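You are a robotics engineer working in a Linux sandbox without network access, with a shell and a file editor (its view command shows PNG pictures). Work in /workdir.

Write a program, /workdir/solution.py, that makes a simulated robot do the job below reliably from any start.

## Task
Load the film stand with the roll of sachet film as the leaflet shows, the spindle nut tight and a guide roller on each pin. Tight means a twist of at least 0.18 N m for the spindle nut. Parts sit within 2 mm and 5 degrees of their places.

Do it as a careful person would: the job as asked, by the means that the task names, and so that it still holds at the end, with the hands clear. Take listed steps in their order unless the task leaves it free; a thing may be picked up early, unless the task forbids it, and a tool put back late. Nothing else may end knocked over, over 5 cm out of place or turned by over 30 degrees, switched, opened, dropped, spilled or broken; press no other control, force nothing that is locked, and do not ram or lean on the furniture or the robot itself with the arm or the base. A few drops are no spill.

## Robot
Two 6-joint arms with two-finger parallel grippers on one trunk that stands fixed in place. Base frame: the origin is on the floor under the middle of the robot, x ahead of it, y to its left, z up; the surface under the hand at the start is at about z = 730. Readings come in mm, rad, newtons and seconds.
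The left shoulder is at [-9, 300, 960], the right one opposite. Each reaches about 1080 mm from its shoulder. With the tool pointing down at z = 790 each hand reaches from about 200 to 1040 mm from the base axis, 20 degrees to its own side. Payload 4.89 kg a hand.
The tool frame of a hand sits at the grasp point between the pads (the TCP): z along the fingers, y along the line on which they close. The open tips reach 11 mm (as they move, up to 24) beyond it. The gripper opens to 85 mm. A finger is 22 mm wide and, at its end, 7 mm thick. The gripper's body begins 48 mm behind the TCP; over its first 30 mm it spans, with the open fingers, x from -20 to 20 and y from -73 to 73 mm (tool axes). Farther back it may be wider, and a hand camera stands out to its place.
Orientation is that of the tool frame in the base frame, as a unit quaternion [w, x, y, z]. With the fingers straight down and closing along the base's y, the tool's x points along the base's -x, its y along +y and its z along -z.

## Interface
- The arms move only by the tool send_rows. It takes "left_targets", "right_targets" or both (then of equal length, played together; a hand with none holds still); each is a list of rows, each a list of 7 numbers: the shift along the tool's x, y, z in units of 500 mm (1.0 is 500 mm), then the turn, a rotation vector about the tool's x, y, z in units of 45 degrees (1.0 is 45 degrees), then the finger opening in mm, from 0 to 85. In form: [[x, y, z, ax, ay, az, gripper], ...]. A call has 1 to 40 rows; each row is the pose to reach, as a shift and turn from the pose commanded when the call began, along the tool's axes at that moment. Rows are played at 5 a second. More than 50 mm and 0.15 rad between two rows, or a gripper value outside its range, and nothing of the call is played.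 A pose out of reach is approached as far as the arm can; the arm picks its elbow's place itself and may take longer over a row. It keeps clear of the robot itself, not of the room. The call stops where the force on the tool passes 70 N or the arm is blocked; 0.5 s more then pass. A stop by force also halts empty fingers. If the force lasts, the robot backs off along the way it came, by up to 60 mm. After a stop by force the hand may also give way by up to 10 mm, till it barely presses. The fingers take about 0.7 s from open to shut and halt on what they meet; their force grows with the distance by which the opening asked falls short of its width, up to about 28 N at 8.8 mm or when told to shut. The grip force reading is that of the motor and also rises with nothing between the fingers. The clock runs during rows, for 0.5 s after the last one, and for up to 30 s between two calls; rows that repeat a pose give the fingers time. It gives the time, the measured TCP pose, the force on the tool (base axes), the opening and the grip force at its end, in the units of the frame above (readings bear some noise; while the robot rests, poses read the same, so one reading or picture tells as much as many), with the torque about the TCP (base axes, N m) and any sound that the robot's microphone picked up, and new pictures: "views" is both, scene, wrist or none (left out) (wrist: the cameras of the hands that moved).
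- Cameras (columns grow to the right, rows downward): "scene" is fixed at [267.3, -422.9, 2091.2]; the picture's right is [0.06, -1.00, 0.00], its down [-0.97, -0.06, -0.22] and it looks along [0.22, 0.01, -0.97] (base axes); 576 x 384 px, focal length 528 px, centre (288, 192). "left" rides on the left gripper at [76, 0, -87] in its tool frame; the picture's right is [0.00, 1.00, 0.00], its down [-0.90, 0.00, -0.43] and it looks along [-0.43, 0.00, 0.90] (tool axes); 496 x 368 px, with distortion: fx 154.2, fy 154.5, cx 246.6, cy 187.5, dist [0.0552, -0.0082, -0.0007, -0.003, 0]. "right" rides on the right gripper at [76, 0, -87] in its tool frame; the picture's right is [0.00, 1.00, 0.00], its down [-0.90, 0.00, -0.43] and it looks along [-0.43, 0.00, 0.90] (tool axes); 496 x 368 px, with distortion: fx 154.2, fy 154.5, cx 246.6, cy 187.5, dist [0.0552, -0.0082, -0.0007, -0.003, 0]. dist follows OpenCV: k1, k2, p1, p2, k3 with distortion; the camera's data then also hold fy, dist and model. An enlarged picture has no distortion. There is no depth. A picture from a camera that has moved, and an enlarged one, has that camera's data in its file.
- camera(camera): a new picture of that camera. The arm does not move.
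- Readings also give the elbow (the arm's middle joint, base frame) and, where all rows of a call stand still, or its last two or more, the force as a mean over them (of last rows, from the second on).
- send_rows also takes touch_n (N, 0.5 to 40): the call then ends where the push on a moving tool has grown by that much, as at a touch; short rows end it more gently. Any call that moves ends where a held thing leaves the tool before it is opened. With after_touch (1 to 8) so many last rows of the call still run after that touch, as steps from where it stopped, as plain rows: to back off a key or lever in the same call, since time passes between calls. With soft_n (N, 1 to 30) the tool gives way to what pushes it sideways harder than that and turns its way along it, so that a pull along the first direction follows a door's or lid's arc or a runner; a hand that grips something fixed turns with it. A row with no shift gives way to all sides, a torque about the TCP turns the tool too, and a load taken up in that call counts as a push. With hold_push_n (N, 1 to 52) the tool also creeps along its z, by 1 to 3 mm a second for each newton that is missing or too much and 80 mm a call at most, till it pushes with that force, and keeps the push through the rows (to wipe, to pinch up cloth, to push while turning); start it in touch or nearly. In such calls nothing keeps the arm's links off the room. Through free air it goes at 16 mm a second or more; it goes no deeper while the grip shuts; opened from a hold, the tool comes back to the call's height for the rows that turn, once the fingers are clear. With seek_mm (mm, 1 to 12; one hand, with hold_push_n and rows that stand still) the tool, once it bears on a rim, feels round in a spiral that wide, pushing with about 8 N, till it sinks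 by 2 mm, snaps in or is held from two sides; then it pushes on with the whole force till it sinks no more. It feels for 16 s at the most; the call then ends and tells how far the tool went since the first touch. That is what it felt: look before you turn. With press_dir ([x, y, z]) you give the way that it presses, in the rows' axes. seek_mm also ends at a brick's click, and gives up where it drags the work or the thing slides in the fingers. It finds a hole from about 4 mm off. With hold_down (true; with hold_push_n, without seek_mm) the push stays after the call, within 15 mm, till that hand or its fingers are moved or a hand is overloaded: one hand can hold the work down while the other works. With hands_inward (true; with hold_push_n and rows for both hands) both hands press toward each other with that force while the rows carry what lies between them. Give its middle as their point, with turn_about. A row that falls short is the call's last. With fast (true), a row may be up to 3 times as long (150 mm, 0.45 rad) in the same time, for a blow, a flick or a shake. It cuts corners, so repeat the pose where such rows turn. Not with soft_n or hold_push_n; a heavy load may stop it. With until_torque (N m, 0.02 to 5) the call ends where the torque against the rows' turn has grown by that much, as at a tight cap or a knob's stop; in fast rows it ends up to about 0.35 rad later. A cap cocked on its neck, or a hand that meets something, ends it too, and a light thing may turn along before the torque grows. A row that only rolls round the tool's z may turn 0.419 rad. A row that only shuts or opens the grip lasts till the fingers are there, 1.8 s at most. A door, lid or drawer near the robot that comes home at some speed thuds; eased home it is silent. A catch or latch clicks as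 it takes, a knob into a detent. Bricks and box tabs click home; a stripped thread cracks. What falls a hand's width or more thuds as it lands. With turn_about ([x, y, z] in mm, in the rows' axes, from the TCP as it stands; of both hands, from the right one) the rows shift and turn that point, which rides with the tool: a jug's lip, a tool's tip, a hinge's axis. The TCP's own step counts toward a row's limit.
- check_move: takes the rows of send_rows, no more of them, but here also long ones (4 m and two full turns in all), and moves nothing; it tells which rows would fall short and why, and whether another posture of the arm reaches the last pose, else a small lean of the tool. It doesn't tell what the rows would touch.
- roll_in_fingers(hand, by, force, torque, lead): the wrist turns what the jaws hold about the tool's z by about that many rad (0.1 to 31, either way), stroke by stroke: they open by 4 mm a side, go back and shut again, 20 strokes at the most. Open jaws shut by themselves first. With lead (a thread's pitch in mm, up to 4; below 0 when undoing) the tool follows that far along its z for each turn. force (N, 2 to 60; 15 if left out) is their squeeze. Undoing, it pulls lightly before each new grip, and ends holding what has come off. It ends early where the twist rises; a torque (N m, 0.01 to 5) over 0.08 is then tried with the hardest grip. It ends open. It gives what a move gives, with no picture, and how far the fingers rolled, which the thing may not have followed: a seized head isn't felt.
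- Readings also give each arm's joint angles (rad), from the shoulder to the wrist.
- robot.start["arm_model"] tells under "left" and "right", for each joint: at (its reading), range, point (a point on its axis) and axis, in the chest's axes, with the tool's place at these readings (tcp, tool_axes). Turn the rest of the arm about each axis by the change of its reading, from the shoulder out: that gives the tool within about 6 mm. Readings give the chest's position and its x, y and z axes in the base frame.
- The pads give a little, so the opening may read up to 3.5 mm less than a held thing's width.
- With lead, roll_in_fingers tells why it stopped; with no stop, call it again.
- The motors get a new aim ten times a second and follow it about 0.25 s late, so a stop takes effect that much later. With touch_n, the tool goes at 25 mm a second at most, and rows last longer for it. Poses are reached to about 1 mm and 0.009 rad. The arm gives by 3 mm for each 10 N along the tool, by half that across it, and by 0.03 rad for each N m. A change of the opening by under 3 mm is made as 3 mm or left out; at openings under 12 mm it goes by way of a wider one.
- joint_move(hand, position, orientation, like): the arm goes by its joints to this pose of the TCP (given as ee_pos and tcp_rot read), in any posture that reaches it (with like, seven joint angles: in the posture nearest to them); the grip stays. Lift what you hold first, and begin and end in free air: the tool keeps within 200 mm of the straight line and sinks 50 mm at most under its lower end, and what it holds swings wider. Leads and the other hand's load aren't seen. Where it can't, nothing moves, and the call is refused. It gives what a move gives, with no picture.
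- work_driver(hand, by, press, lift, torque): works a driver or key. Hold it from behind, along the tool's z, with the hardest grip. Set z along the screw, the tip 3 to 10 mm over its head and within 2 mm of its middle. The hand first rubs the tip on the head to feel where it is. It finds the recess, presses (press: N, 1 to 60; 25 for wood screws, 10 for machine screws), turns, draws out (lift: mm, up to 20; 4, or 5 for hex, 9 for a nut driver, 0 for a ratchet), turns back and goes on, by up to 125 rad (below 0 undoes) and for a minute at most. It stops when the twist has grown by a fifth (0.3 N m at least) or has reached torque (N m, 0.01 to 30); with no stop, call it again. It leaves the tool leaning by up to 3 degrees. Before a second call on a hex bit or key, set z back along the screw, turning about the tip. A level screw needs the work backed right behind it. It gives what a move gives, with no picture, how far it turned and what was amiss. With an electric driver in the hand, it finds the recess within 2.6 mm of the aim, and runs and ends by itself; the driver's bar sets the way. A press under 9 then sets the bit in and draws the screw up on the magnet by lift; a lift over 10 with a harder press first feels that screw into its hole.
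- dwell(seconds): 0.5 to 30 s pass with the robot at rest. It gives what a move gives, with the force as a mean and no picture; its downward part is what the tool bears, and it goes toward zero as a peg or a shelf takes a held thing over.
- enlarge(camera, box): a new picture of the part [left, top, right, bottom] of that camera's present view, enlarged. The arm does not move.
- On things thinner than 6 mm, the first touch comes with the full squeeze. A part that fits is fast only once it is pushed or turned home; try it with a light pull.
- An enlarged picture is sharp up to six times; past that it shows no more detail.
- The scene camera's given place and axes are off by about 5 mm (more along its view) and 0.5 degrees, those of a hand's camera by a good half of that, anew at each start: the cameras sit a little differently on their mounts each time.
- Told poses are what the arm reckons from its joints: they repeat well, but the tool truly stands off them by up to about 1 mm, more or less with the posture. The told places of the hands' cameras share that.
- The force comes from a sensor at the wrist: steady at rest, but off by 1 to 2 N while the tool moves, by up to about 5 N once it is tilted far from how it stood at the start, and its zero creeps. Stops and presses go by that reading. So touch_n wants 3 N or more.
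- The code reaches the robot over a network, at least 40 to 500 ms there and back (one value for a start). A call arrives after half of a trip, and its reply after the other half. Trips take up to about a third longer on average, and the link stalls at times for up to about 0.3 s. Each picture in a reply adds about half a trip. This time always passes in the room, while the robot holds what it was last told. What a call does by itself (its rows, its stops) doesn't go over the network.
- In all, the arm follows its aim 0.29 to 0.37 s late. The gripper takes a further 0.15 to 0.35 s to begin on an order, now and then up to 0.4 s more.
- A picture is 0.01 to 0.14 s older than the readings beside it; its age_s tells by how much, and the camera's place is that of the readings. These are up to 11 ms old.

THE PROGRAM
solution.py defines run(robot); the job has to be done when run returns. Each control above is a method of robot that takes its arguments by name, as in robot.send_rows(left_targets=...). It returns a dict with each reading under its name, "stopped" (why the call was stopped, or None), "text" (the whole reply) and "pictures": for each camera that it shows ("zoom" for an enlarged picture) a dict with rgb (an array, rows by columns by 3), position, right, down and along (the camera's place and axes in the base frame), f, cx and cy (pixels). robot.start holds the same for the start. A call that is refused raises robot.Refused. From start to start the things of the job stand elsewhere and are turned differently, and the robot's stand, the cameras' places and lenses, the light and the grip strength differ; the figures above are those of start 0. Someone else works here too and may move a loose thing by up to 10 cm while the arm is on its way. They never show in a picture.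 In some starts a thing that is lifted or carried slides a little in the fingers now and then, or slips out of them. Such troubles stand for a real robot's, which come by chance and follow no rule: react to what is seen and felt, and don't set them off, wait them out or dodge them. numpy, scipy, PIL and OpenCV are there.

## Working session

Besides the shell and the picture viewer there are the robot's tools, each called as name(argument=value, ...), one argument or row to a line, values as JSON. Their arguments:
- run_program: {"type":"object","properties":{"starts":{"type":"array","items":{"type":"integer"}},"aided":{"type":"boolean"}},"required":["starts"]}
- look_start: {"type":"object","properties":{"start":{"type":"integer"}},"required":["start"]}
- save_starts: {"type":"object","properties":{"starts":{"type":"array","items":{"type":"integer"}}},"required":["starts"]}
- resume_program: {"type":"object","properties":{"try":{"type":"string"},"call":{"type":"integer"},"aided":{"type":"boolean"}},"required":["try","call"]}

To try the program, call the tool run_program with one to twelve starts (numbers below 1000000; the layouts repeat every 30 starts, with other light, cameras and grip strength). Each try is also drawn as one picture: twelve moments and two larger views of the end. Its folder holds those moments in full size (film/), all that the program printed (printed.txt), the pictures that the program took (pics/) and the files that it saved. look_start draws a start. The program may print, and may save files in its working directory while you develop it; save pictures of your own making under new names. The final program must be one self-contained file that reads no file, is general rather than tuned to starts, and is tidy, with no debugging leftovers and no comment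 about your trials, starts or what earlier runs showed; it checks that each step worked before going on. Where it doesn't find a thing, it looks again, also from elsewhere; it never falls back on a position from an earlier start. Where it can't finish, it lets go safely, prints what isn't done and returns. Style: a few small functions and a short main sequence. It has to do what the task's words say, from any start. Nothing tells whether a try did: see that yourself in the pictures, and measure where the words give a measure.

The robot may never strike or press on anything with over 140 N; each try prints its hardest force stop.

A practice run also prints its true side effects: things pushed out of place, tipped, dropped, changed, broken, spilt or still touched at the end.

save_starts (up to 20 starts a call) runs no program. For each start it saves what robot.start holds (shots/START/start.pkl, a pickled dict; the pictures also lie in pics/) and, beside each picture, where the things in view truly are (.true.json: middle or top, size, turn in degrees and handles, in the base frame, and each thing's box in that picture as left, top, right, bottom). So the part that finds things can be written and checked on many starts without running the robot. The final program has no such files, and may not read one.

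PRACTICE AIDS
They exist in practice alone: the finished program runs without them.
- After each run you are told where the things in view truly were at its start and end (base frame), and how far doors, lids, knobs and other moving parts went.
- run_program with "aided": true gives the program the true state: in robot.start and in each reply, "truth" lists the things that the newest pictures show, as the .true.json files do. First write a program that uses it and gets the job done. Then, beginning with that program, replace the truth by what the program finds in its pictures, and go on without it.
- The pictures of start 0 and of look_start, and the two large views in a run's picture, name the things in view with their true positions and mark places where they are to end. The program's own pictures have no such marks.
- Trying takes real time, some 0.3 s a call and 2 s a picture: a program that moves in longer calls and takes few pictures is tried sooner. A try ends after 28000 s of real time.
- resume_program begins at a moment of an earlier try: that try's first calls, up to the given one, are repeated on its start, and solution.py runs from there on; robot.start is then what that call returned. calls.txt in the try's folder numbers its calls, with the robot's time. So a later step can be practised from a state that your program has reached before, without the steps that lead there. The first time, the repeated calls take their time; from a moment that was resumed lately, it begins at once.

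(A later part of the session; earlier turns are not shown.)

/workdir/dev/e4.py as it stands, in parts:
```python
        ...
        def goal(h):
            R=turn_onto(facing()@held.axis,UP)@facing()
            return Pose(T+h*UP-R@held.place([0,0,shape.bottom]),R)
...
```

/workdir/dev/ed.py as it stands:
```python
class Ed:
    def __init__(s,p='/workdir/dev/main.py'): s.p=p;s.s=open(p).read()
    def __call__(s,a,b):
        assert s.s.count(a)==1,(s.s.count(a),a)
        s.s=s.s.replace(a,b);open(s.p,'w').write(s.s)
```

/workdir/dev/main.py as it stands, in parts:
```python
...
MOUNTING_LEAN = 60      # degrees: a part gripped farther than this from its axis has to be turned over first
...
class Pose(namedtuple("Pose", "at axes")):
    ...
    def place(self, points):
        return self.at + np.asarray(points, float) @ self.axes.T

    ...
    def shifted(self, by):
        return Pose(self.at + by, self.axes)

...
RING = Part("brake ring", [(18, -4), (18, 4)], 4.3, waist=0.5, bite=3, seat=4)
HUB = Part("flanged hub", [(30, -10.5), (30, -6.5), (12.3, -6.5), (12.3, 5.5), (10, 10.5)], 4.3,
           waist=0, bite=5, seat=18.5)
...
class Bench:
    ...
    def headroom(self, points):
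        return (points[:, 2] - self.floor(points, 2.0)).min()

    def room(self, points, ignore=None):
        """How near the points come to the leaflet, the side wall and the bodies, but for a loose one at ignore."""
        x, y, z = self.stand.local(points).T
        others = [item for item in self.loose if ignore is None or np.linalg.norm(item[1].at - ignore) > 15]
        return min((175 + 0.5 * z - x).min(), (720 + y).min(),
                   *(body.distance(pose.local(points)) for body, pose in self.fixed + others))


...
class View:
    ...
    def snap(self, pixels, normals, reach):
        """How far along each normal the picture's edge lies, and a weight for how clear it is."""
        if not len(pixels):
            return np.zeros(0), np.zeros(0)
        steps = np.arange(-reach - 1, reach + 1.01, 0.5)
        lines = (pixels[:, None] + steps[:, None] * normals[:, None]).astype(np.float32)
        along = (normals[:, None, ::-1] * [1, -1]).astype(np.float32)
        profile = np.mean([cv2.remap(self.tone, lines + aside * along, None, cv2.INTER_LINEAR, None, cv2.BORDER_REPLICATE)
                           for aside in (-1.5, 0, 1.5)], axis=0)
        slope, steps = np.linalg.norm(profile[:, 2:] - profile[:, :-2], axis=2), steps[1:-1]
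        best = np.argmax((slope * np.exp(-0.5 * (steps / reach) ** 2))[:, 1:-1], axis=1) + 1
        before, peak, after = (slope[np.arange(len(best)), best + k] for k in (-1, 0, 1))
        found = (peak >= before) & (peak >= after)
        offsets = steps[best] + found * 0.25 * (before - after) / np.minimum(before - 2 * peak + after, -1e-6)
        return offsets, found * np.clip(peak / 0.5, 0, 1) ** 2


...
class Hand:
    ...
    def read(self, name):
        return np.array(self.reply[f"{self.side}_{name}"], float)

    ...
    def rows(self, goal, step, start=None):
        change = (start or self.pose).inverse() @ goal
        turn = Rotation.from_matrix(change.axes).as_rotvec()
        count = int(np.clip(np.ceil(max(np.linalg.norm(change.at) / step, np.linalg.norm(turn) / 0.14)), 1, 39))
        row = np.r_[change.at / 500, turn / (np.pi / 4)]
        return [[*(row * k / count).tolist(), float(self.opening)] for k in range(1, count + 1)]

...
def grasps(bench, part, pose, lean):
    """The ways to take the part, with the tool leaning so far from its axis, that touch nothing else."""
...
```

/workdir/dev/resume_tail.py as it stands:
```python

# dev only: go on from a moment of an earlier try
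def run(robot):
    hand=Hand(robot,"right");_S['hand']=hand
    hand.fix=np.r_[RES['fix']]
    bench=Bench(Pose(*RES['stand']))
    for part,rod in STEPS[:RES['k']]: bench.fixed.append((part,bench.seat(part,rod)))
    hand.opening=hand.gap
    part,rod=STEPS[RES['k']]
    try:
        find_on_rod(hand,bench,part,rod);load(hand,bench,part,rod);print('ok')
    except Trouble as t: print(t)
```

```bash
cd /workdir && sed -n 330,900p dev/main.py
```

```text
        for _ in range(8):
            trust = weights / (1 + ((offsets - jacobian @ step) / (0.3 * reach)) ** 2)
            step = np.linalg.solve(jacobian.T @ (jacobian * trust[:, None]) + damping, jacobian.T @ (trust * offsets))
        pose = moved(step @ free)
        for view in views:
            view.fix = view.fix + (step @ free)[6:]
    return pose


def best_fit(part, guesses, view, span=6.0):
    """The best pose that grows out of the guesses, the first one being favoured; None if the part isn't there."""
    fits = [refine(part, slide(part, guess, view, span), [view], (8, 5, 3, 2, 2), PART_SLACK) for guess in guesses]
    scores = [agreement(part, fit, view) - 0.05 * (k > 0) for k, fit in enumerate(fits)]
    return fits[np.argmax(scores)] if max(scores) > 0.42 else None


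# ---------------------------------------------------------------- spotting things by their colour

ATTITUDES = [spin(np.radians(tilt) * np.array([np.cos(a), np.sin(a), 0]))
             for tilt, count in ((0, 1), (20, 8), (42, 12), (65, 12), (90, 24), (140, 12), (180, 1))
             for a in np.arange(count) * 2 * np.pi / count]


def blobs(mask):
    mask = cv2.morphologyEx(mask.astype(np.uint8), cv2.MORPH_OPEN, np.ones((3, 3), np.uint8))
    return cv2.findContours(mask, cv2.RETR_EXTERNAL, cv2.CHAIN_APPROX_NONE)[0]


def centroid(mask):
    moments = cv2.moments(mask, True)
    return np.array([moments["m10"], moments["m01"]]) / max(moments["m00"], 1)


def spot_stand(view):
    """The stand, as the rectangle of the plate's size that is bluer than the wood around it; None if there is none."""
    blueness = view.light[..., 2] - view.light[..., 0]
    found = []
    for contour in (contour for level in np.arange(-0.3, 0.4, 0.1) for contour in blobs(blueness > level)):
        rim = view.onto_plane(contour[:, 0].astype(float), PLATE_HEIGHT)[:, :2].astype(np.float32)
        middle, sides, yaw = cv2.minAreaRect(rim)
        yaw = (yaw + 90 * (sides[0] > sides[1]) + 90) % 180 - 90
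        error = np.abs(np.sort(sides) - [100, 190]).max()
        if error < 25 and cv2.contourArea(rim) > 0.7 * 100 * 190 and middle[0] > 350:
            plate = Pose(np.array([*middle, PLATE_HEIGHT]), spin(np.radians(yaw) * UP))
            strips = plate.place([[(side * x, y, 0) for side in (-1, 1) for y in range(-80, 81, 10)] for x in (30, 66)])
            u, v = np.clip(view.project(strips), 0, view.size - 1).astype(int).T
            on, beside = np.median(blueness[v, u], axis=0)
            if 0.45 < on - beside < 0.9:
                found.append((error, Pose(plate.place(-STAND.CORNERS.mean(axis=0)), plate.axes)))
    return min(found, key=lambda item: item[0])[1] if found else None


def tints(view, bench):
    """For each part, the pixels that have its colour, judged against the wood, and that nothing known explains."""
    pixels = np.stack(np.meshgrid(*map(np.arange, view.size)), -1).astype(float)
    board = bench.stand.at[2] - 14
    ground = view.onto_plane(pixels, board)
    light = view.light - np.median(view.light[abs(bench.floor(ground) - board) < 1], axis=0)
    red, yellow, bright = light[..., 0] - light[..., 1], light[..., 1] - light[..., 2], light.mean(axis=2)
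    brass = (yellow > 0.25) & (yellow > 1.8 * red)
    grey = (red > -0.22) & (red < -0.06) & (yellow < 0.05) & (red + yellow > -0.48)
    masks = {RING: (red > 0.13) & (yellow > 0.12) & (yellow < 2.2 * red),
             HUB: grey & (yellow < -0.13) & (bright < -0.15) | (abs(red) < 0.2) & (abs(yellow) < 0.3) & (bright < -1.05),
             ROLL: grey & (bright > -0.9),
             CONE: (red > 0.25) & (yellow < 0.2 * red),
             NUT: brass | grey & (yellow < -0.1) & (bright > 0.1),
             ROLLER: brass}
    known = sum(view.silhouette(*item) for item in bench.fixed)
    for side in (-1, 1):
        finger = hull(85)[(hull(85)[:, 2] > -45) & (side * hull(85)[:, 1] > 0)]
        cv2.fillConvexPoly(known, cv2.convexHull(view.project(view.tool.place(finger)).astype(np.int32)), 1)
    free = (cv2.dilate(known, np.ones((5, 5), np.uint8)) == 0) & (bench.stand.local(ground)[..., 0] < 200)
    return {part: cv2.morphologyEx(np.uint8(mask & free), cv2.MORPH_CLOSE, np.ones((3, 3), np.uint8))
            for part, mask in masks.items()}


def match_blob(view, bench, part, blob):
    """How well the part, lying in the best of its attitudes, covers the blob, and its likeliest poses."""
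    matches, middle = [], centroid(blob)
    for axes in ATTITUDES:
        if part.reversible and axes[2, 2] < -0.1:
            continue
        aim, pose = middle, Pose(bench.stand.at, axes)
        for _ in range(3):
            for _ in range(2):
                pose = bench.resting(part, Pose(view.onto_plane(aim, pose.at[2]), axes))
            mask = view.silhouette(part, pose)
            aim = aim + middle - centroid(mask)
        matches.append((np.count_nonzero(mask & blob) / np.count_nonzero(mask | blob) + 0.06 * (axes[2, 2] > 0.99), pose))
    matches.sort(key=lambda match: -match[0])
    return matches[0][0], [pose for _, pose in matches[:8]]


def spot_parts(view, bench):
    """The loose parts in the view as (score, part, likely poses), the surest first."""
    found = []
    for part, mask in tints(view, bench).items():
        for contour in blobs(mask):
            blob = cv2.drawContours(np.zeros_like(mask), [contour], 0, 1, -1)
            upright = Pose(view.onto_plane(centroid(blob), bench.stand.at[2]), np.eye(3))
            if 0.2 < np.count_nonzero(blob) / max(np.count_nonzero(view.silhouette(part, upright)), 1) < 4:
                found.append((*match_blob(view, bench, part, blob), part, blob > 0))
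    found.sort(key=lambda item: -item[0])
    return [(score, part, poses) for score, poses, part, blob in found if score > 0.5 and bench.within(poses[0].at)
            and not any(rival > score + 0.03 and other[blob].mean() > 0.5 for rival, _, _, other in found)]


# ---------------------------------------------------------------- the hand

PLAIN_POSTURE = [0.0, 0.2, 0.0, 1.8, 2.0, 1.57, 0.0]    # joint angles: elbow up, fingers down, wrist mid-range


def tip_reach(gap):
    """How far the fingertips reach beyond the TCP."""
    return np.interp(gap, [0, 12, 26, 36, 44, 54, 70, 85], [24.3, 25, 24.6, 23.5, 22.6, 21, 17, 11.5])


@lru_cache
def hull(gap):
    """Points in the tool's frame that fill the hand, with its fingers this far apart."""
    inner, tip = gap / 2, tip_reach(gap)
    boxes = [(3, (-11, 11), (inner, inner + 7.5), (tip - 8, tip)),            # fingertip
             (5, (-11, 11), (inner, inner + 13), (tip - 40, tip - 8)),        # finger
             (8, (-20, 20), (inner, inner + 35), (-55, tip - 41)),            # linkage
             (5, (-20, 20), (0, 73), (-53, -48)),                             # palm
             (12, (-38, 38), (0, 73), (-200, -78)),                           # body
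             (12, (-55, 98), (0, 15), (-122, -84)),                           # camera and plug
             (20, (-60, 60), (0, 60), (-300, -200))]                          # wrist
    half = np.array([point for spacing, *spans in boxes for point in
                     product(*(np.linspace(a, b, int(np.ceil((b - a) / spacing)) + 1) for a, b in spans))])
    return np.vstack([half, half * [1, -1, 1]])


class Hand:
    def __init__(self, robot, side):
        self.robot, self.side, self.reply = robot, side, robot.start
        self.lens = robot.camera(camera=side)["pictures"][side]
        self.opening, self.fix = 85.0, np.zeros(6)
        self.taken_at = None

    def read(self, name):
        return np.array(self.reply[f"{self.side}_{name}"], float)

    @property
    def pose(self):
        return Pose(self.read("ee_pos"), Rotation.from_quat(np.roll(self.read("tcp_rot"), -1)).as_matrix())

    @property
    def gap(self):
        return round(float(self.read("finger_gap")), 1)

    @property
    def holding(self):
        return self.gap > self.opening + 4

    def rows(self, goal, step, start=None):
        change = (start or self.pose).inverse() @ goal
        turn = Rotation.from_matrix(change.axes).as_rotvec()
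        count = int(np.clip(np.ceil(max(np.linalg.norm(change.at) / step, np.linalg.norm(turn) / 0.14)), 1, 39))
        row = np.r_[change.at / 500, turn / (np.pi / 4)]
        return [[*(row * k / count).tolist(), float(self.opening)] for k in range(1, count + 1)]

    def send(self, rows, **options):
        self.reply = self.robot.send_rows(**{f"{self.side}_targets": rows + rows[-1:]}, **options)
        if "out of reach" in self.reply["text"]:
            raise Trouble("a pose was out of reach")
        return self.reply["stopped"]

    def can_play(self, rows):
        return "fall short" not in self.robot.check_move(**{f"{self.side}_targets": rows})["text"]

    def reaches(self, *goals):
        """Whether the arm can come down from the cruising height and pass through the goals."""
        rows = self.rows(cruising(goals[0]), 1000)
        for start, goal in zip((cruising(goals[0]), *goals), goals):
            rows += [self.rows(goal.shifted(rest * (start.at - goal.at)), np.inf)[-1] for rest in (0.8, 0.6, 0.4, 0.2, 0)]
        return self.can_play(rows)

    def move(self, goal, step=40.0, start=None):
        """A straight move through free air."""
        rows = self.rows(goal, step, start)
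        if np.abs(rows[-1][:6]).max() > 0.003 and (stopped := self.send(rows)):
            raise Trouble(f"a move was stopped: {stopped}")

    def swing(self, goal):
        """A move by the joints, into the posture most like the plain one."""
        x, y, z, w = Rotation.from_matrix(goal.axes).as_quat().tolist()
        self.reply = self.robot.joint_move(hand=self.side, position=goal.at.tolist(), orientation=[w, x, y, z],
                                           like=PLAIN_POSTURE)

    def feel(self, goal, step=4.0, start=None, force=5):
        """A slow move that ends at a touch; tells whether it did."""
        return bool(self.send(self.rows(goal, step, start), touch_n=force))

    def travel(self, goal):
        """Up to the cruising height, across (by the joints, if no straight way leads there) and down to the goal."""
        step = 20 if self.holding else 40
        self.move(cruising(self.pose), step)
        if self.can_play(self.rows(cruising(goal), step)):
            self.move(cruising(goal), step)
        else:
            self.move(self.pose.shifted(60 * UP), step)
            self.swing(cruising(goal).shifted(60 * UP))
        self.move(goal, step)

    def grip(self, opening):
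        self.opening = opening
        self.send(2 * [[0, 0, 0, 0, 0, 0, float(opening)]])

    def look(self, point, radius):
        """An enlarged view of what lies within radius of the point."""
        x, y, z = (self.pose @ LENS).local(point)
        lens, r2 = self.lens, (x * x + y * y) / z ** 2
        scale = lens["f"] * (1 + lens["dist"][0] * r2 + lens["dist"][1] * r2 ** 2) / z
        size = np.array(lens["rgb"].shape[1::-1])
        half = size * np.clip(scale * radius / size[1], 1 / 12, 0.5)
        middle = np.clip([lens["cx"] + scale * x, lens["cy"] + scale * y], half, size - half)
        box = np.r_[middle - half, middle + half].round().astype(int).tolist()
        return View(self.robot.enlarge(camera=self.side, box=box)["pictures"]["zoom"], self.fix)

    def peer(self, point, radius):
        """Go above the point and look at it, with the fingers wide open; None if it is too far."""
        self.opening = 85.0
        goals = [Pose(point - facing(0, lean) @ [26, 0, 250], facing(0, lean)) for lean in (0, 12, 24, -15)]
        goal = next(filter(self.reaches, goals), None)
        if goal:
            self.travel(goal)
        return self.look(point, radius) if goal else None


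def cruising(pose):
    return pose.shifted(max(CRUISE - pose.at[2], 0) * UP)


def backed(tool, by):
    return tool.shifted(-by * tool.axis)


# ---------------------------------------------------------------- finding the stand and the parts

SEARCH_ROWS = ((-40, (-35, 265, -335)), (-270, (-335, -35, 265)), (80, (415, 115, -185, -485)), (-130, (-520, 480)))


def find_stand(hand):
    """Look for the stand in the scene picture, then over the table with the hand's camera."""
    hint = spot_stand(View(hand.robot.camera(camera="scene")["pictures"]["scene"]))
    places = [hint.at] if hint else []
    for x, y, *_ in places + list(product((700, 550, 850), (-400, -150, -650))):
        view = hand.peer(np.array([x, y, PLATE_HEIGHT - 14]), 230)
        if stand := view and spot_stand(view):
            return stand
    raise Trouble("the stand was not found")


def measure_stand(hand):
    """Measure the stand, and how the camera sits on the hand, from four sides and by a touch on the spindle."""
    stand, views = find_stand(hand), []
    top = stand.place(STAND.TIPS[0])
    for yaw, offset in ((-70, (20, 0, 60)), (70, (20, 0, 60)), (0, (30, -60, 45)), (0, (0, 0, 45))):
        hand.move(Pose(top - facing(yaw) @ offset, facing(yaw)))
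        views += [hand.look(stand.place([0, -35, 10]), 110), hand.look(stand.place([0, 0, 85]), 10)]
    stand = refine(STAND, stand, views[::2], (16, 12, 9, 6), STAND_SLACK)
    hand.grip(0)
    hand.move(Pose(stand.place(STAND.TIPS[0]) + 40 * UP, facing()))
    touched = hand.feel(hand.pose.shifted(-28 * UP), 3)
    stand = stand.shifted((hand.pose.at[2] - tip_reach(0) - top[2]) * UP)
    hand.move(hand.pose.shifted(40 * UP))
    hand.grip(85)
    for view in views:
        view.fix = views[0].fix
    stand = refine(STAND, stand, views, (8, 6, 4, 3, 2, 2), STAND_SLACK)
    if not touched or np.mean([agreement(STAND, stand, view) for view in views]) < 0.45:
        raise Trouble("the stand could not be measured")
    hand.fix = views[0].fix
    return stand


def measure_loose(hand, bench, part, guesses):
    """The pose of a loose part, from close up; None if it isn't there."""
    view = hand.look(guesses[0].at, 50)
    pose = best_fit(part, guesses, view)
    if pose is None or np.linalg.norm(pose.at - guesses[0].at) > 25:
        return None
    if rival := not part.reversible and best_fit(part, [pose.flipped()], view):
        pose = max(pose, rival, key=lambda fit: agreement(part, fit, view)
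                   - 0.05 * abs(bench.resting(part, fit).at[2] - fit.at[2]))
    vertical = np.copysign(UP, pose.axis)
    level = bench.resting(part, Pose(pose.at, turn_onto(pose.axis, vertical) @ pose.axes))
    tilt_error = np.linalg.norm(pose.at - view.told.at) / 22
    return level if angle(pose.axis, vertical) < tilt_error and abs(level.at[2] - pose.at[2]) < 6 else pose


def survey(hand, bench, place):
    """Look down on the place and note what lies around it; gives each part seen with its likely poses."""
    view = hand.peer(np.r_[place[:2], bench.stand.at[2] - 14], 200)
    if view is None:
        return []
    seen = spot_parts(view, bench)
    bench.loose = [item for item in bench.loose if not view.shows(view.project(item[1].at))]
    bench.loose += [(part, poses[0]) for score, part, poses in seen if score > 0.7]
    return [(part, poses) for _, part, poses in seen]


def find_part(hand, bench, part):
    """Look where such a part was last seen, then all over the table, then once more from other places."""
    for shift in (0, 40):
        stations = [bench.stand.place([x + shift, y + 2 * shift, 0]) for x, ys in SEARCH_ROWS for y in ys]
        leads, visited = [[pose] for body, pose in bench.loose if body is part], []
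        while leads or stations:
            lead = leads.pop(0) if leads else None
            visited.append(lead[0].at if lead else stations.pop(0))
            seen = survey(hand, bench, visited[-1])
            if lead and all(np.linalg.norm(poses[0].at - lead[0].at) > 30 for _, poses in seen):
                seen.append((part, lead))    # on its edge, a part hardly shows from straight above
            further = []
            for guesses in (poses for body, poses in seen if body is part):
                distances = np.linalg.norm((visited - guesses[0].at)[:, :2], axis=1)
                if distances[-1] < 50 and (pose := measure_loose(hand, bench, part, guesses)):
                    return pose
                if distances.min() > 50:
                    further.append(guesses)
            leads = further + leads
    raise Trouble(f"the {part.name} was not found")


def find_on_rod(hand, bench, part, rod):
    """The pose of the part if it is on the rod, else None."""
    hand.travel(Pose(np.r_[bench.tip(rod)[:2], bench.tip(0)[2] + 55], facing()))
    seat = bench.seat(part, rod)
    for height in np.arange(0, bench.tip(rod)[2] - seat.at[2] - part.bottom, 20):
        guesses = [seat.shifted((height + more) * UP) for more in (0, 7, 14)]
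        pose = best_fit(part, guesses, hand.look(guesses[0].at, 50), 3.0)
        if pose and np.linalg.norm((pose.at - seat.at)[:2]) < part.bore:
            return pose
    return None


# ---------------------------------------------------------------- handling the parts

Grasp = namedtuple("Grasp", "cost tool part_pose width opening")


def grasps(bench, part, pose, lean):
    """The ways to take the part, with the tool leaning so far from its axis, that touch nothing else."""
    height = part.waist if abs(lean) <= MOUNTING_LEAN else part.brim
    width = 2 * part.radius(height)
    upright = turn_onto(UP, pose.axis) if pose.axis[2] > -0.9999 else spin([np.pi, 0, 0])
    for roll in range(0, 360, 15):
        axes = upright @ facing(roll, lean)
        tilt, yaw = angle(axes[:, 2], -UP), angle(unit(axes[:, 1] * [1, 1, 0]), np.array([0, 1, 0]))
        if tilt > 57 or yaw > 100 or abs(axes[2, 1]) > 0.35:
            continue
        for aside, less, spare in product((0, 11 * axes[2, 0]), (0, 2, 4), (16, 8)):
            contact = [-aside, 0, tip_reach(width) - max(part.bite - less, 0.5)]
            tool = Pose(pose.place(height * UP) - axes @ contact, axes)
            points = tool.place(np.vstack([hull(width + 3), hull(width + spare)]))
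            if min(bench.headroom(points), part.distance(pose.local(points))) > 1:
                room = bench.room(points, ignore=pose.at)
                cost = 2 * max(10 - room, 0) + 2 * less + abs(aside) - 0.5 * spare
                if room > 2:
                    yield Grasp(cost + 0.02 * yaw + 0.1 * tilt + 30 * abs(axes[2, 1]), tool, pose, width, width + spare)
                if room > 10:
                    break


def plan_grasp(hand, bench, part, pose):
    """The grasp that is as nearly along the part's axis as the surroundings and the arm's reach allow."""
    poses = (pose, pose.flipped()) if part.reversible else (pose,)
    for lean in (0, 12, 25, 45, 90, 125, 135, 160, 180):
        options = [grasp for way, side in product(poses, {lean, -lean}) for grasp in grasps(bench, part, way, side)]
        for grasp in sorted(options, key=lambda grasp: grasp.cost)[:16]:
            if not bench.has_failed(grasp.tool) and hand.reaches(backed(grasp.tool, STANDOFF), grasp.tool):
                return grasp
    raise Trouble(f"the {part.name} can't be gripped where it lies")


def pick(hand, bench, part, pose):
    """Take the part and lift it; gives its pose in the tool's frame."""
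    for _ in range(4):
        grasp = plan_grasp(hand, bench, part, pose)
        bench.failed_grasps.append(grasp.tool)
        hand.opening = grasp.opening
        hand.travel(backed(grasp.tool, STANDOFF))
        pose = measure_loose(hand, bench, part, [grasp.part_pose])
        if pose is None:
            raise Trouble(f"the {part.name} is no longer where it was seen")
        if np.linalg.norm(pose.at - grasp.part_pose.at) < 4 and angle(pose.axis, grasp.part_pose.axis) < 8:
            break
        bench.failed_grasps.pop()
    else:
        raise Trouble(f"the {part.name} could not be measured")
    held = grasp.tool.inverse() @ grasp.part_pose
    hand.taken_at = pose @ held.inverse()
    hand.move(backed(hand.taken_at, 35))
    if hand.feel(hand.taken_at):
        raise Trouble(f"the fingers met something beside the {part.name}")
    hand.grip(grasp.width - 12)
    if not -5 < hand.gap - grasp.width < 2:
        hand.grip(grasp.width + 8)
        raise Trouble(f"the fingers did not close on the {part.name} as they should")
    bench.failed_grasps.clear()
    bench.loose = [item for item in bench.loose if np.linalg.norm(item[1].at - pose.at) > 15]
    hand.move(hand.pose.shifted(20 * UP), 10)
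    return held


def measure_held(hand, part, held):
    """The tool's pose, and the part's pose in the tool's frame."""
    if hand.holding:
        view = hand.look((hand.pose @ held).at, 48)
        guesses = [(view.tool @ Pose(held.at, spin([0, swing, 0]) @ held.axes)).shifted(-sag * UP)
                   for sag, swing in product((0, 4, 8, 13), (0, -0.25, 0.25))]
        if pose := best_fit(part, guesses, view) or best_fit(part, guesses, view, 16.0):
            return view.tool, view.tool.inverse() @ pose
    raise Trouble(f"the {part.name} has slipped")


def carrying(held, yaw, point, at, lean=52):
    """The tool pose that brings this point of the held part to at, with the part as upright as the lean allows."""
    axes = turn_onto(facing(yaw) @ held.axis, UP, lean) @ facing(yaw)
    return Pose(at - axes @ held.place(point), axes)


def set_down(hand, tool):
    """Lower what the hand holds to about this tool pose, and let go."""
    hand.travel(cruising(tool))
    hand.feel(tool.shifted(-2 * UP), 5)
    hand.grip(min(hand.gap + 14, 85))
    hand.move(hand.pose.shifted(30 * UP), 10)


def turn_over(hand, bench, part, held):
    """Set a part that lay the wrong way down on a free spot, turned as far towards upright as the hand can."""
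    spots = bench.stand.place([(x, y, 0) for x in (-70, 0) for y in (-300, -230, 150, 220)])
    spots = sorted(spots, key=lambda spot: -bench.room(spot[None]))
    for spot, lean, yaw in product(spots, (52, 45, 38), sorted(range(-90, 91, 30), key=abs)):
        tool = bench.resting(part, carrying(held, yaw, [0, 0, 0], spot, lean) @ held) @ held.inverse()
        points = tool.place(hull(hand.gap + 14))
        lift = max(2 - bench.headroom(points), 0)
        if lift < 8 and bench.room(points) > 15 and hand.reaches(tool):
            return set_down(hand, tool.shifted(lift * UP))
    raise Trouble(f"there is no room to turn the {part.name} over")


def plan_mount(hand, bench, part, rod, held):
    """The yaw at which the hand can take the part farthest down the rod, and how far below the tip that is."""
    tip, end = bench.tip(rod), [0, 0, part.bottom]
    points = np.vstack([hull(part.width), hull(part.width + 14)])
    for depth in np.arange(tip[2] - bench.seat(part, rod).at[2] - part.bottom + 1, 8, -2):
        tools = {yaw: carrying(held, yaw, end, tip - depth * UP) for yaw in range(-90, 91, 30)}
        rooms = {yaw: min(bench.room(tool.place(points)), bench.headroom(tool.place(points))) for yaw, tool in tools.items()}
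        for yaw in sorted(tools, key=lambda yaw: abs(yaw) / 30 - min(rooms[yaw], 12)):
            if rooms[yaw] > 1.8 and hand.reaches(tools[yaw]):
                return yaw, depth
    raise Trouble(f"the hand can't bring the {part.name} onto the stand")


def mount(hand, bench, part, rod, held):
    """Line the held part up with the rod, take it down and let go."""
    tip, end = bench.tip(rod), [0, 0, part.bottom]
    yaw, _ = plan_mount(hand, bench, part, rod, held)
    hand.travel(carrying(held, yaw, end, tip + 25 * UP))
    for _ in range(8):
        tool, held = measure_held(hand, part, held)
        offset = (tool @ held).place(end) - tip
        if np.linalg.norm(offset - 4 * UP) > 1.5:
            hand.feel(carrying(held, yaw, end, tip + 4 * UP), 5, start=tool)
            continue
        depth = plan_mount(hand, bench, part, rod, held)[1]
        if not hand.feel(carrying(held, yaw, end, tip - 9 * UP), 2, start=tool, force=9):
            hand.feel(hand.pose.shifted((9 - depth) * UP))
        if (hand.pose @ held).place(end)[2] < tip[2] - 6.5:
            hand.grip(part.width + 12)
            return hand.move(hand.pose.shifted(30 * UP), 10)
        hand.move(carrying(held, yaw, end, tip + 10 * UP), 10)
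    raise Trouble(f"the {part.name} does not go onto the stand")


def let_go(hand):
    """Put back whatever the hand still holds, and raise the hand."""
    with suppress(Trouble):
        if hand.holding and hand.taken_at:
            set_down(hand, hand.taken_at)
    hand.move(cruising(hand.pose), 20)


def load(hand, bench, part, rod):
    """Bring one part to its place on the stand, beginning anew when it is lost on the way."""
    seat, pose, why = bench.seat(part, rod), None, f"the {part.name} does not settle in its place"
    for _ in range(8):
        pose = pose or find_part(hand, bench, part)
        try:
            held = pick(hand, bench, part, pose)
            if angle(held.axis, -UP) > MOUNTING_LEAN:
                turn_over(hand, bench, part, held)
            else:
                mount(hand, bench, part, rod, held)
        except Trouble as trouble:
            why = str(trouble)
            let_go(hand)
        pose = find_on_rod(hand, bench, part, rod)
        if pose and pose.at[2] - seat.at[2] < (11 if part is NUT else 4):
            bench.fixed.append((part, seat))
            return
    raise Trouble(why)


def tighten(hand, bench):
    """Run the nut down its thread till the wrist feels the torque with the nut on the cone."""
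    seat, tight = bench.seat(NUT, 0), False
    for attempt in range(8):
        pose = find_on_rod(hand, bench, NUT, 0)
        if pose is None:
            break
        height = pose.at[2] - seat.at[2]
        if tight and height < 2.5:
            return
        hand.opening = NUT.width + 14
        tool = Pose(seat.at + (max(height, 0) + NUT.waist - NUT.bite + tip_reach(NUT.width)) * UP, facing())
        hand.move(tool.shifted(25 * UP))
        hand.feel(tool)
        hand.reply = hand.robot.roll_in_fingers(hand=hand.side, by=22, force=15, lead=NUT_PITCH,
                                                torque=NUT_TORQUE if attempt < 4 else 0.85 * NUT_TORQUE)
        tight = "torque asked" in (hand.reply["stopped"] or "")
        hand.move(hand.pose.shifted(25 * UP), 10)
    raise Trouble("the nut is not tight")


def run(robot):
    hand, left = Hand(robot, "right"), Hand(robot, "left")
    todo = list(STEPS)
    try:
        left.move(Pose(np.array([400.0, 350.0, 1100.0]), facing()))
        bench = Bench(measure_stand(hand))
        for part, rod in STEPS:
            load(hand, bench, part, rod)
            if part is NUT:
                tighten(hand, bench)
            todo.pop(0)
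        hand.travel(Pose(bench.stand.place([-200, 0, 230]), facing()))
        print("The film stand is loaded.")
    except (Trouble, robot.Refused) as trouble:
        print(f"Not done: {', '.join(part.name for part, _ in todo)} ({trouble}).")
        with suppress(Trouble, robot.Refused):
            let_go(hand)
```

```bash
cd /workdir && cat dev/mc2.py; echo ------; cat dev/wrap.py; echo -----; cat dev/mkres.py; echo ----; cat dev/sum.py
```

```text
import sys,time,numpy as np,types
sys.path.insert(0,'dev')
from multiprocessing import Pool
import main as M, mc
from main import *
src=open('dev/main.py').read();code=src[src.index('def grasps'):src.index('def pick')]
V={'base':[],
 'ends':[("def grasps(bench, part, pose, lean):","def grasps(bench, part, pose, lean, end=False):"),("    width = 2 * part.radius(height)","    if end: height=24\n    width = 2 * part.radius(height)"),("for way, side in product(poses, {lean, -lean}) for grasp in grasps(bench, part, way, side)","for way, side, e in product(poses, {lean, -lean},{False,part.top>20}) for grasp in grasps(bench, part, way, side,e)")],
 'leans':[("(0, 12, 25, 45, 90, 125, 135, 160, 180)","(0, 12, 25, 45, 58, 90, 72, 108, 125, 135, 160, 180)")],
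 'roll':[("abs(axes[2, 1]) > 0.35","abs(axes[2, 1]) > 0.7")],
 'yaw':[("yaw > 100","yaw > 165")],
 'spare':[("(16, 8))","(16, 8, 5))"),("room > 2:","room > 1:")],
}
V['all']=sum(V.values(),[]);V['ends+leans+roll']=V['ends']+V['leans']+V['roll']
def build(name):
    c=code
    for a,b in V[name]: assert a in c,a;c=c.replace(a,b)
    g=dict(vars(M));exec(c,g);return g['plan_grasp']
def f(a):
    bench,part,poses=mc.cases(*a);out={}
    def bad(pg,poses):
        r=[]
        for pose in poses:
            try: pg(mc.H(),bench,part,pose)
            except Trouble: r.append(pose)
        return r
    poses=bad(build('base'),poses)
    return part.name,a,len(poses),{n:len(bad(build(n),poses)) for n in V if n!='base'}
if __name__=='__main__':
    with Pool(2) as P:
        for r in P.imap(f,[(0,90),(2,90),(3,47),(4,90),(4,180),(5,90),(6,90)]): print(r,flush=True)
------


# ======================= DEBUG WRAPPER (dev only) =======================
import pickle, time as _time
np.set_printoptions(precision=1,suppress=True,linewidth=200)
_S=dict(n=0,hand=None,log=open('log.txt','w'))
def _p(*a):
    h=_S['hand'];print('[%5.0f]'%(h.reply['t'] if h else 0),*a,file=_S['log'],flush=True)
def _pack(v): return dict(position=v.told.at,right=v.told.axes[:,0],down=v.told.axes[:,1],along=v.told.axes[:,2],f=v.f,cx=v.centre[0]+.5,cy=v.centre[1]+.5,rgb=v.rgb.astype(np.uint8))
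def _ov(view,items,tag):
    im=(255*(view.rgb/255.)**.7).astype(np.uint8)
    for shape,pose in items:
        _,px,nr=view.outline(shape,pose);o,w=view.snap(px,nr,3)
        for p,a,b in zip(px,o,w): cv2.circle(im,tuple(int(round(x)) for x in p),1 if len(items)==1 else 0,(0,255,0) if abs(a)<1.3 and b>.3 else (255,0,255),-1)
    _S['n']+=1;cv2.imwrite('ov_%03d_%s.jpg'%(_S['n'],tag),im[...,::-1]);return _S['n']
def _fmt(p): return 'None' if p is None else '%s tilt %.1f'%(p.at,angle(p.axis,UP))
def _wrap(name,after):
    f=globals()[name]
    def g(*a,**k):
        try: r=f(*a,**k)
        except Trouble as t:
            _p('TROUBLE in',name,':',t);raise
        after(r,*a,**k);return r
    globals()[name]=g
def _bf(r,part,guesses,view,span=6):
    n=_ov(view,[(part,r or guesses[0])],part.name.split()[1]+('' if r else '_none'))
    pickle.dump((part.name,[tuple(g) for g in guesses],_pack(view),view.fix,span),open('bf_%03d.pkl'%n,'wb'))
    _p('   fit#%d'%n,part.name,_fmt(r),'' if r is None else 'agr %.2f d %s'%(agreement(part,r,view),r.at-guesses[0].at))
_wrap('best_fit',_bf)
def _sp(r,view,bench):
    n=_ov(view,[(p,g[0]) for _,p,g in r]+2*[(STAND,bench.stand)],'survey')
    pickle.dump((_pack(view),view.fix,tuple(bench.stand),[(b.name,tuple(p)) for b,p in bench.fixed[5:]]),open('sp_%03d.pkl'%n,'wb'))
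    _p('   survey#%d'%n,'; '.join('%s %.2f %s t%.0f'%(p.name.split()[1],sc,g[0].at.round().astype(int),angle(g[0].axis,UP)) for sc,p,g in r))
_wrap('spot_parts',_sp)
_wrap('measure_stand',lambda r,h:_p('stand',r.at,'yaw %.2f'%np.degrees(Rotation.from_matrix(r.axes).as_rotvec()[2]),'fix',h.fix[:3]))
_wrap('plan_grasp',lambda r,h,b,part,pose:_p('grasp',part.name,_fmt(pose),'tool z',r.tool.axis.round(2).tolist(),'y',r.tool.axes[:,1].round(2).tolist(),'lean %.0f'%angle(r.tool.axis,-r.part_pose.axis),'held',r.tool.local(pose.at),'open',r.opening,'room %.1f head %.1f'%(b.room(r.tool.place(hull(r.opening)),pose.at),b.headroom(r.tool.place(hull(r.width))))))
_wrap('set_down',lambda r,h,tool:_p('set down',tool.at,'tool z',tool.axis.round(2).tolist()))
_wrap('pick',lambda r,h,*a:_p('picked gap',h.read('finger_gap'),'force',h.read('grip_force')))
_wrap('plan_mount',lambda r,*a:_p('   mount plan',r))
_wrap('measure_held',lambda r,h,part,held:_p('   held',r[1].at,'axis',r[1].axis.round(3).tolist(),'change',r[1].at-held.at))
_wrap('find_on_rod',lambda r,h,b,part,rod:_p('on rod',part.name,None if r is None else '%s tilt %.1f'%(r.at-b.seat(part,rod).at,angle(r.axis,UP))))
_swing=Hand.swing
def _swing2(self,goal):
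    j=self.read('joint angles');_swing(self,goal);_p('SWING',j.round(2).tolist(),'->',self.read('joint angles').round(2).tolist(),self.reply['stopped'])
Hand.swing=_swing2
for _n in ('mount','find_part','turn_over','let_go','tighten','load'): _wrap(_n,lambda r,*a:None)
_send=Hand.send
def _send2(self,rows,**o):
    if self.side=='right': _S['hand']=self
    r=_send(self,rows,**o)
    ex=[l for l in self.reply['text'].split('\n') if not l.startswith(('t:','left_','right_','chest')) and 'joints allow' not in l]
    if ex or r: _p('      !',self.pose.at,'F',self.read('wrist_force'),[e[:40]+'..' if 'as much as was asked' in e else e[:200] for e in ex])
    return r
Hand.send=_send2
DROP=False
if DROP:
    _mount=mount;_done=set()
    def mount(hand,bench,part,rod,held):
        if (part,rod) not in _done and np.random.rand()<.7:
            _done.add((part,rod))
            hand.move(cruising(hand.pose),20)
            goal=cruising(Pose(np.r_[bench.tip(rod)[:2],900],hand.pose.axes));rows=hand.rows(goal,20)
            k=np.random.randint(len(rows))
            for r in rows[k:]: r[6]=min(85.,part.width+20.)
            hand.opening=rows[-1][6];hand.send(rows);_p('TESTDROP',part.name,k,len(rows))
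            raise Trouble('test drop')
        return _mount(hand,bench,part,rod,held)
FLIP=False
if FLIP:
    _mount=mount;_done=set()
    def mount(hand,bench,part,rod,held):
        rng=np.random.default_rng()
        if (part,rod) not in _done and rng.random()<{RING:.3,HUB:.9,ROLL:0,CONE:.9,NUT:.9,ROLLER:0}[part]:
            _done.add((part,rod))
            for _ in range(10):
                at=bench.stand.place([rng.uniform(-90,40),rng.uniform(-300,200),0]);at[2]=905
                goal=Pose(at,facing(rng.choice([-90,90,-60,60]),rng.uniform(75,105)*rng.choice([-1,1])))
                if hand.reaches(goal) and bench.room(goal.place(hull(85)))>25 and goal.axis[1]*(at[1]-bench.stand.at[1]+100)<0 and goal.axis[1]<0 or (hand.reaches(goal) and bench.room(goal.place(hull(85)))>25 and goal.axis[1]<0): break
            else: return _mount(hand,bench,part,rod,held)
            if bench.room(goal.place(hull(85)))<25: return _mount(hand,bench,part,rod,held)
            hand.travel(goal);hand.grip(min(85.,part.width+20.));_p('TESTDROP',part.name,goal.at,goal.axis)
            raise Trouble('test drop')
        return _mount(hand,bench,part,rod,held)
_run=run
def run(robot):
    class R:
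        def __getattr__(s,n): return getattr(robot,n)
        def roll_in_fingers(s,**k):
            r=robot.roll_in_fingers(**k);_p('rolled',r.get('fingers rolled'),r.get('strokes'),r['stopped'],r['right_ee_pos'],[l for l in r['text'].split('\n') if 'sound' in l or 'heard' in l]);return r
    t=_time.process_time()
    _run(R());_p('END cpu %.0f'%(_time.process_time()-t))
-----
import sys,glob,pickle,re
d=glob.glob('runs/%s_start%s'%(sys.argv[1],sys.argv[2]))[0]
pic,fix,stand,fx=pickle.load(open(sorted(glob.glob(d+'/sp_*.pkl'))[-1],'rb'))
t=[float(l[1:6]) for l in open(d+'/log.txt') if 'TESTDROP' in l][-1]
call=[int(l.split()[0]) for l in open(d+'/calls.txt') if float(l.split()[1])<=t+.5][-1]
open('solution.py','w').write(open('dev/main.py').read()+open('dev/wrap.py').read()+'\nRES=dict(fix=%r,stand=(np.array(%r),np.array(%r)),k=%d)\n'%(fix.tolist(),stand[0].tolist(),stand[1].tolist(),len(fx))+open('dev/resume_tail.py').read())
print(d,call)
----
import sys,re,glob
for d in sorted(glob.glob('runs/%s_*'%sys.argv[1]),key=lambda d:int(d.split('start')[1])):
    L=open(d+'/log.txt').read().split('\n');out=[];part=None;plans=0;ch=[]
    for l in L:
        if '] grasp ' in l: part=l.split('] grasp ')[1].split()[1]
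        if 'picked' in l: plans=0;ch=[]
        if 'mount plan' in l and 'TROUBLE' not in l: plans+=1
        if ' held ' in l and 'change' in l: ch.append(max(abs(float(x)) for x in l.split('change [')[1].strip(']').split()))
        if 'TROUBLE' in l and 'in load' not in l: out.append('T(%s@%s)'%(l.split(': ',1)[1][:60],l[1:6].strip()))
        if 'heard' in l: out.append('thud')
        if 'stops so far' in l and 'FORCESTOP' not in out: out.append('FORCESTOP')
        if 'on rod' in l and ch:
            m=re.search(r'\[([^\[\]]*)\] tilt',l)
            out.append('%s%s%s z%s'%(part,'' if plans==2 else ' x%d'%(plans-1),' slid%.0f'%max(ch) if max(ch)>2 else '',m.group(1).split()[2] if m else None));ch=[]
        if 'rolled' in l and 'None' not in l: out.append('tight' if 'torque asked' in l else 'ROLL:'+l[15:120])
        if 'SWING' in l: out.append('SWING')
        if 'set down' in l: out.append('setdown')
        if 'TESTDROP' in l: out.append('DROP')
        if 'END' in l: out.append(l[1:6].strip()+'s')
    print(d.split('start')[1],'|',', '.join(out))
```

```bash
cd /workdir && cp dev/main.py dev/main_v2.py && python3 - <<'EOF'
import sys;sys.path.insert(0,'dev')
from ed import Ed
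rep=Ed()
rep('''    """It is gripped at the height waist, bite deep in the fingers; its middle ends seat above the plate.

    To be turned over, it is gripped at the height brim, where it is widest.
    """
''','''    """It is gripped at the height waist, bite deep in the fingers; its middle ends seat above the plate."""
''')
rep('''        self.brim = np.mean(max(self.walls), axis=0)[1]
        self.reversible = np.allclose(self.profile[::-1] * [1, -1], self.profile)
''','''        self.reversible = np.allclose(self.profile[::-1] * [1, -1], self.profile)

    def holds(self, lean):
        """The heights at which to grip: the waist, or the widest place to turn it over; a long part also at its end."""
        widest = np.mean(max(self.walls), axis=0)[1]
        return [self.waist if lean <= MOUNTING_LEAN else widest] + ([self.top - 7] if self.top > 20 else [])
''')
rep('''def grasps(bench, part, pose, lean):
    """The ways to take the part, with the tool leaning so far from its axis, that touch nothing else."""
    height = part.waist if abs(lean) <= MOUNTING_LEAN else part.brim
''','''def grasps(bench, part, pose, lean, height):
    """The ways to take the part at this height, with the tool leaning so far from its axis, that touch nothing else."""
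''')
rep("abs(axes[2, 1]) > 0.35:","abs(axes[2, 1]) > 0.7:")
rep('''    for lean in (0, 12, 25, 45, 90, 125, 135, 160, 180):
        options = [grasp for way, side in product(poses, {lean, -lean}) for grasp in grasps(bench, part, way, side)]
''','''    leans = (0, 12, 25, 45, 90, 72, 108, 125, 135, 160, 180)
    for lean, height in ((lean, height) for lean in leans for height in part.holds(lean)):
        options = [grasp for way, side in product(poses, {lean, -lean})
                   for grasp in grasps(bench, part, way, side, height)]
''')
EOF
cat dev/mc.py; awk 'length>120{print FILENAME":"FNR": "length}' dev/main.py
```

```text
import sys,time,numpy as np
sys.path.insert(0,'dev')
from multiprocessing import Pool
from main import *
class H:
    def reaches(s,*a): return True
def cases(k,tilt,n=40):
    rng=np.random.default_rng(k*1000+tilt);part,rod=STEPS[k]
    bench=Bench(Pose(np.array([635,-375,754.]),np.eye(3)))
    for p,r in STEPS[:k]: bench.fixed.append((p,bench.seat(p,r)))
    out=[]
    while len(out)<n:
        at=bench.tip(rod)+[*rng.normal(0,45,2),0]
        pose=bench.resting(part,Pose(at,spin(rng.uniform(0,6.28)*UP)@spin([0,np.radians(tilt),0])))
        if np.ptp(bench.floor(pose.place(part.rims)))>0 and bench.floor(pose.at)<750: continue
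        inner=pose.place(np.vstack([part.rims*[f,f,g] for f in (1,.7,.4,0) for g in (1,.5,0)]))
        if min(b.distance(q.local(inner)) for b,q in bench.fixed)>1: out.append(pose)
    return bench,part,out
def f(a):
    bench,part,poses=cases(*a);r=[]
    for pose in poses:
        try: g=plan_grasp(H(),bench,part,pose);r.append(angle(g.tool.axis,-g.part_pose.axis)>60)
        except Trouble: r.append(2)
    return part.name,a,np.bincount(r,minlength=3)
A=[(0,0),(0,90),(1,0),(1,140),(1,180),(2,0),(2,90),(3,0),(3,47),(3,180),(4,0),(4,90),(4,180),(5,90),(6,90)]
if __name__=='__main__':
    with Pool(2) as P:
        for r in P.imap(f,A): print(r)
dev/main.py:281: 122
dev/main.py:393: 121
dev/main.py:419: 122
dev/main.py:506: 122
dev/main.py:782: 125
```

```bash
cd /workdir && python3 - <<'EOF'
import sys;sys.path.insert(0,'dev')
from ed import Ed
rep=Ed()
rep('''        profile = np.mean([cv2.remap(self.tone, lines + aside * along, None, cv2.INTER_LINEAR, None, cv2.BORDER_REPLICATE)
                           for aside in (-1.5, 0, 1.5)], axis=0)
''','''        profile = np.mean([cv2.remap(self.tone, lines + aside * along, None, cv2.INTER_LINEAR,
                                     borderMode=cv2.BORDER_REPLICATE) for aside in (-1.5, 0, 1.5)], axis=0)
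''')
rep('''    masks = {RING: (red > 0.13) & (yellow > 0.12) & (yellow < 2.2 * red),
             HUB: grey & (yellow < -0.13) & (bright < -0.15) | (abs(red) < 0.2) & (abs(yellow) < 0.3) & (bright < -1.05),
''','''    dark = (abs(red) < 0.2) & (abs(yellow) < 0.3) & (bright < -1.05)
    masks = {RING: (red > 0.13) & (yellow > 0.12) & (yellow < 2.2 * red),
             HUB: dark | grey & (yellow < -0.13) & (bright < -0.15),
''')
rep('''        matches.append((np.count_nonzero(mask & blob) / np.count_nonzero(mask | blob) + 0.06 * (axes[2, 2] > 0.99), pose))
''','''        overlap = np.count_nonzero(mask & blob) / np.count_nonzero(mask | blob)
        matches.append((overlap + 0.06 * (axes[2, 2] > 0.99), pose))
''')
rep('''            rows += [self.rows(goal.shifted(rest * (start.at - goal.at)), np.inf)[-1] for rest in (0.8, 0.6, 0.4, 0.2, 0)]
''','''            rows += [self.rows(Pose(at, goal.axes), np.inf)[-1] for at in np.linspace(start.at, goal.at, 6)[1:]]
''')
rep('''        rooms = {yaw: min(bench.room(tool.place(points)), bench.headroom(tool.place(points))) for yaw, tool in tools.items()}
''','''        rooms = {yaw: min(bench.room(tool.place(points)), bench.headroom(tool.place(points)))
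                 for yaw, tool in tools.items()}
''')
EOF
awk 'length>120{print FILENAME":"FNR": "length}' dev/main.py; nproc; time python3 dev/mc.py
```

```text
2
('brake ring', (0, 0), array([40,  0,  0]))
('brake ring', (0, 90), array([29,  7,  4]))
('flanged hub', (1, 0), array([40,  0,  0]))
('flanged hub', (1, 140), array([ 0, 40,  0]))
('flanged hub', (1, 180), array([ 0, 40,  0]))
('film roll', (2, 0), array([40,  0,  0]))
('film roll', (2, 90), array([37,  3,  0]))
('clamping cone', (3, 0), array([40,  0,  0]))
('clamping cone', (3, 47), array([37,  2,  1]))
('clamping cone', (3, 180), array([ 0, 40,  0]))
('spindle nut', (4, 0), array([40,  0,  0]))
('spindle nut', (4, 90), array([20, 15,  5]))
('spindle nut', (4, 180), array([ 0, 38,  2]))
('guide roller', (5, 90), array([26, 12,  2]))
('guide roller', (6, 90), array([32,  4,  4]))
real	2m13.445s
user	4m9.744s
sys	0m0.560s
```

```bash
cd /workdir && cat dev/main.py dev/wrap.py > solution.py && python3 -c "import ast;ast.parse(open('solution.py').read())" && grep -n "^DROP\|^FLIP" solution.py
```

```text
934:DROP=False
947:FLIP=False
```

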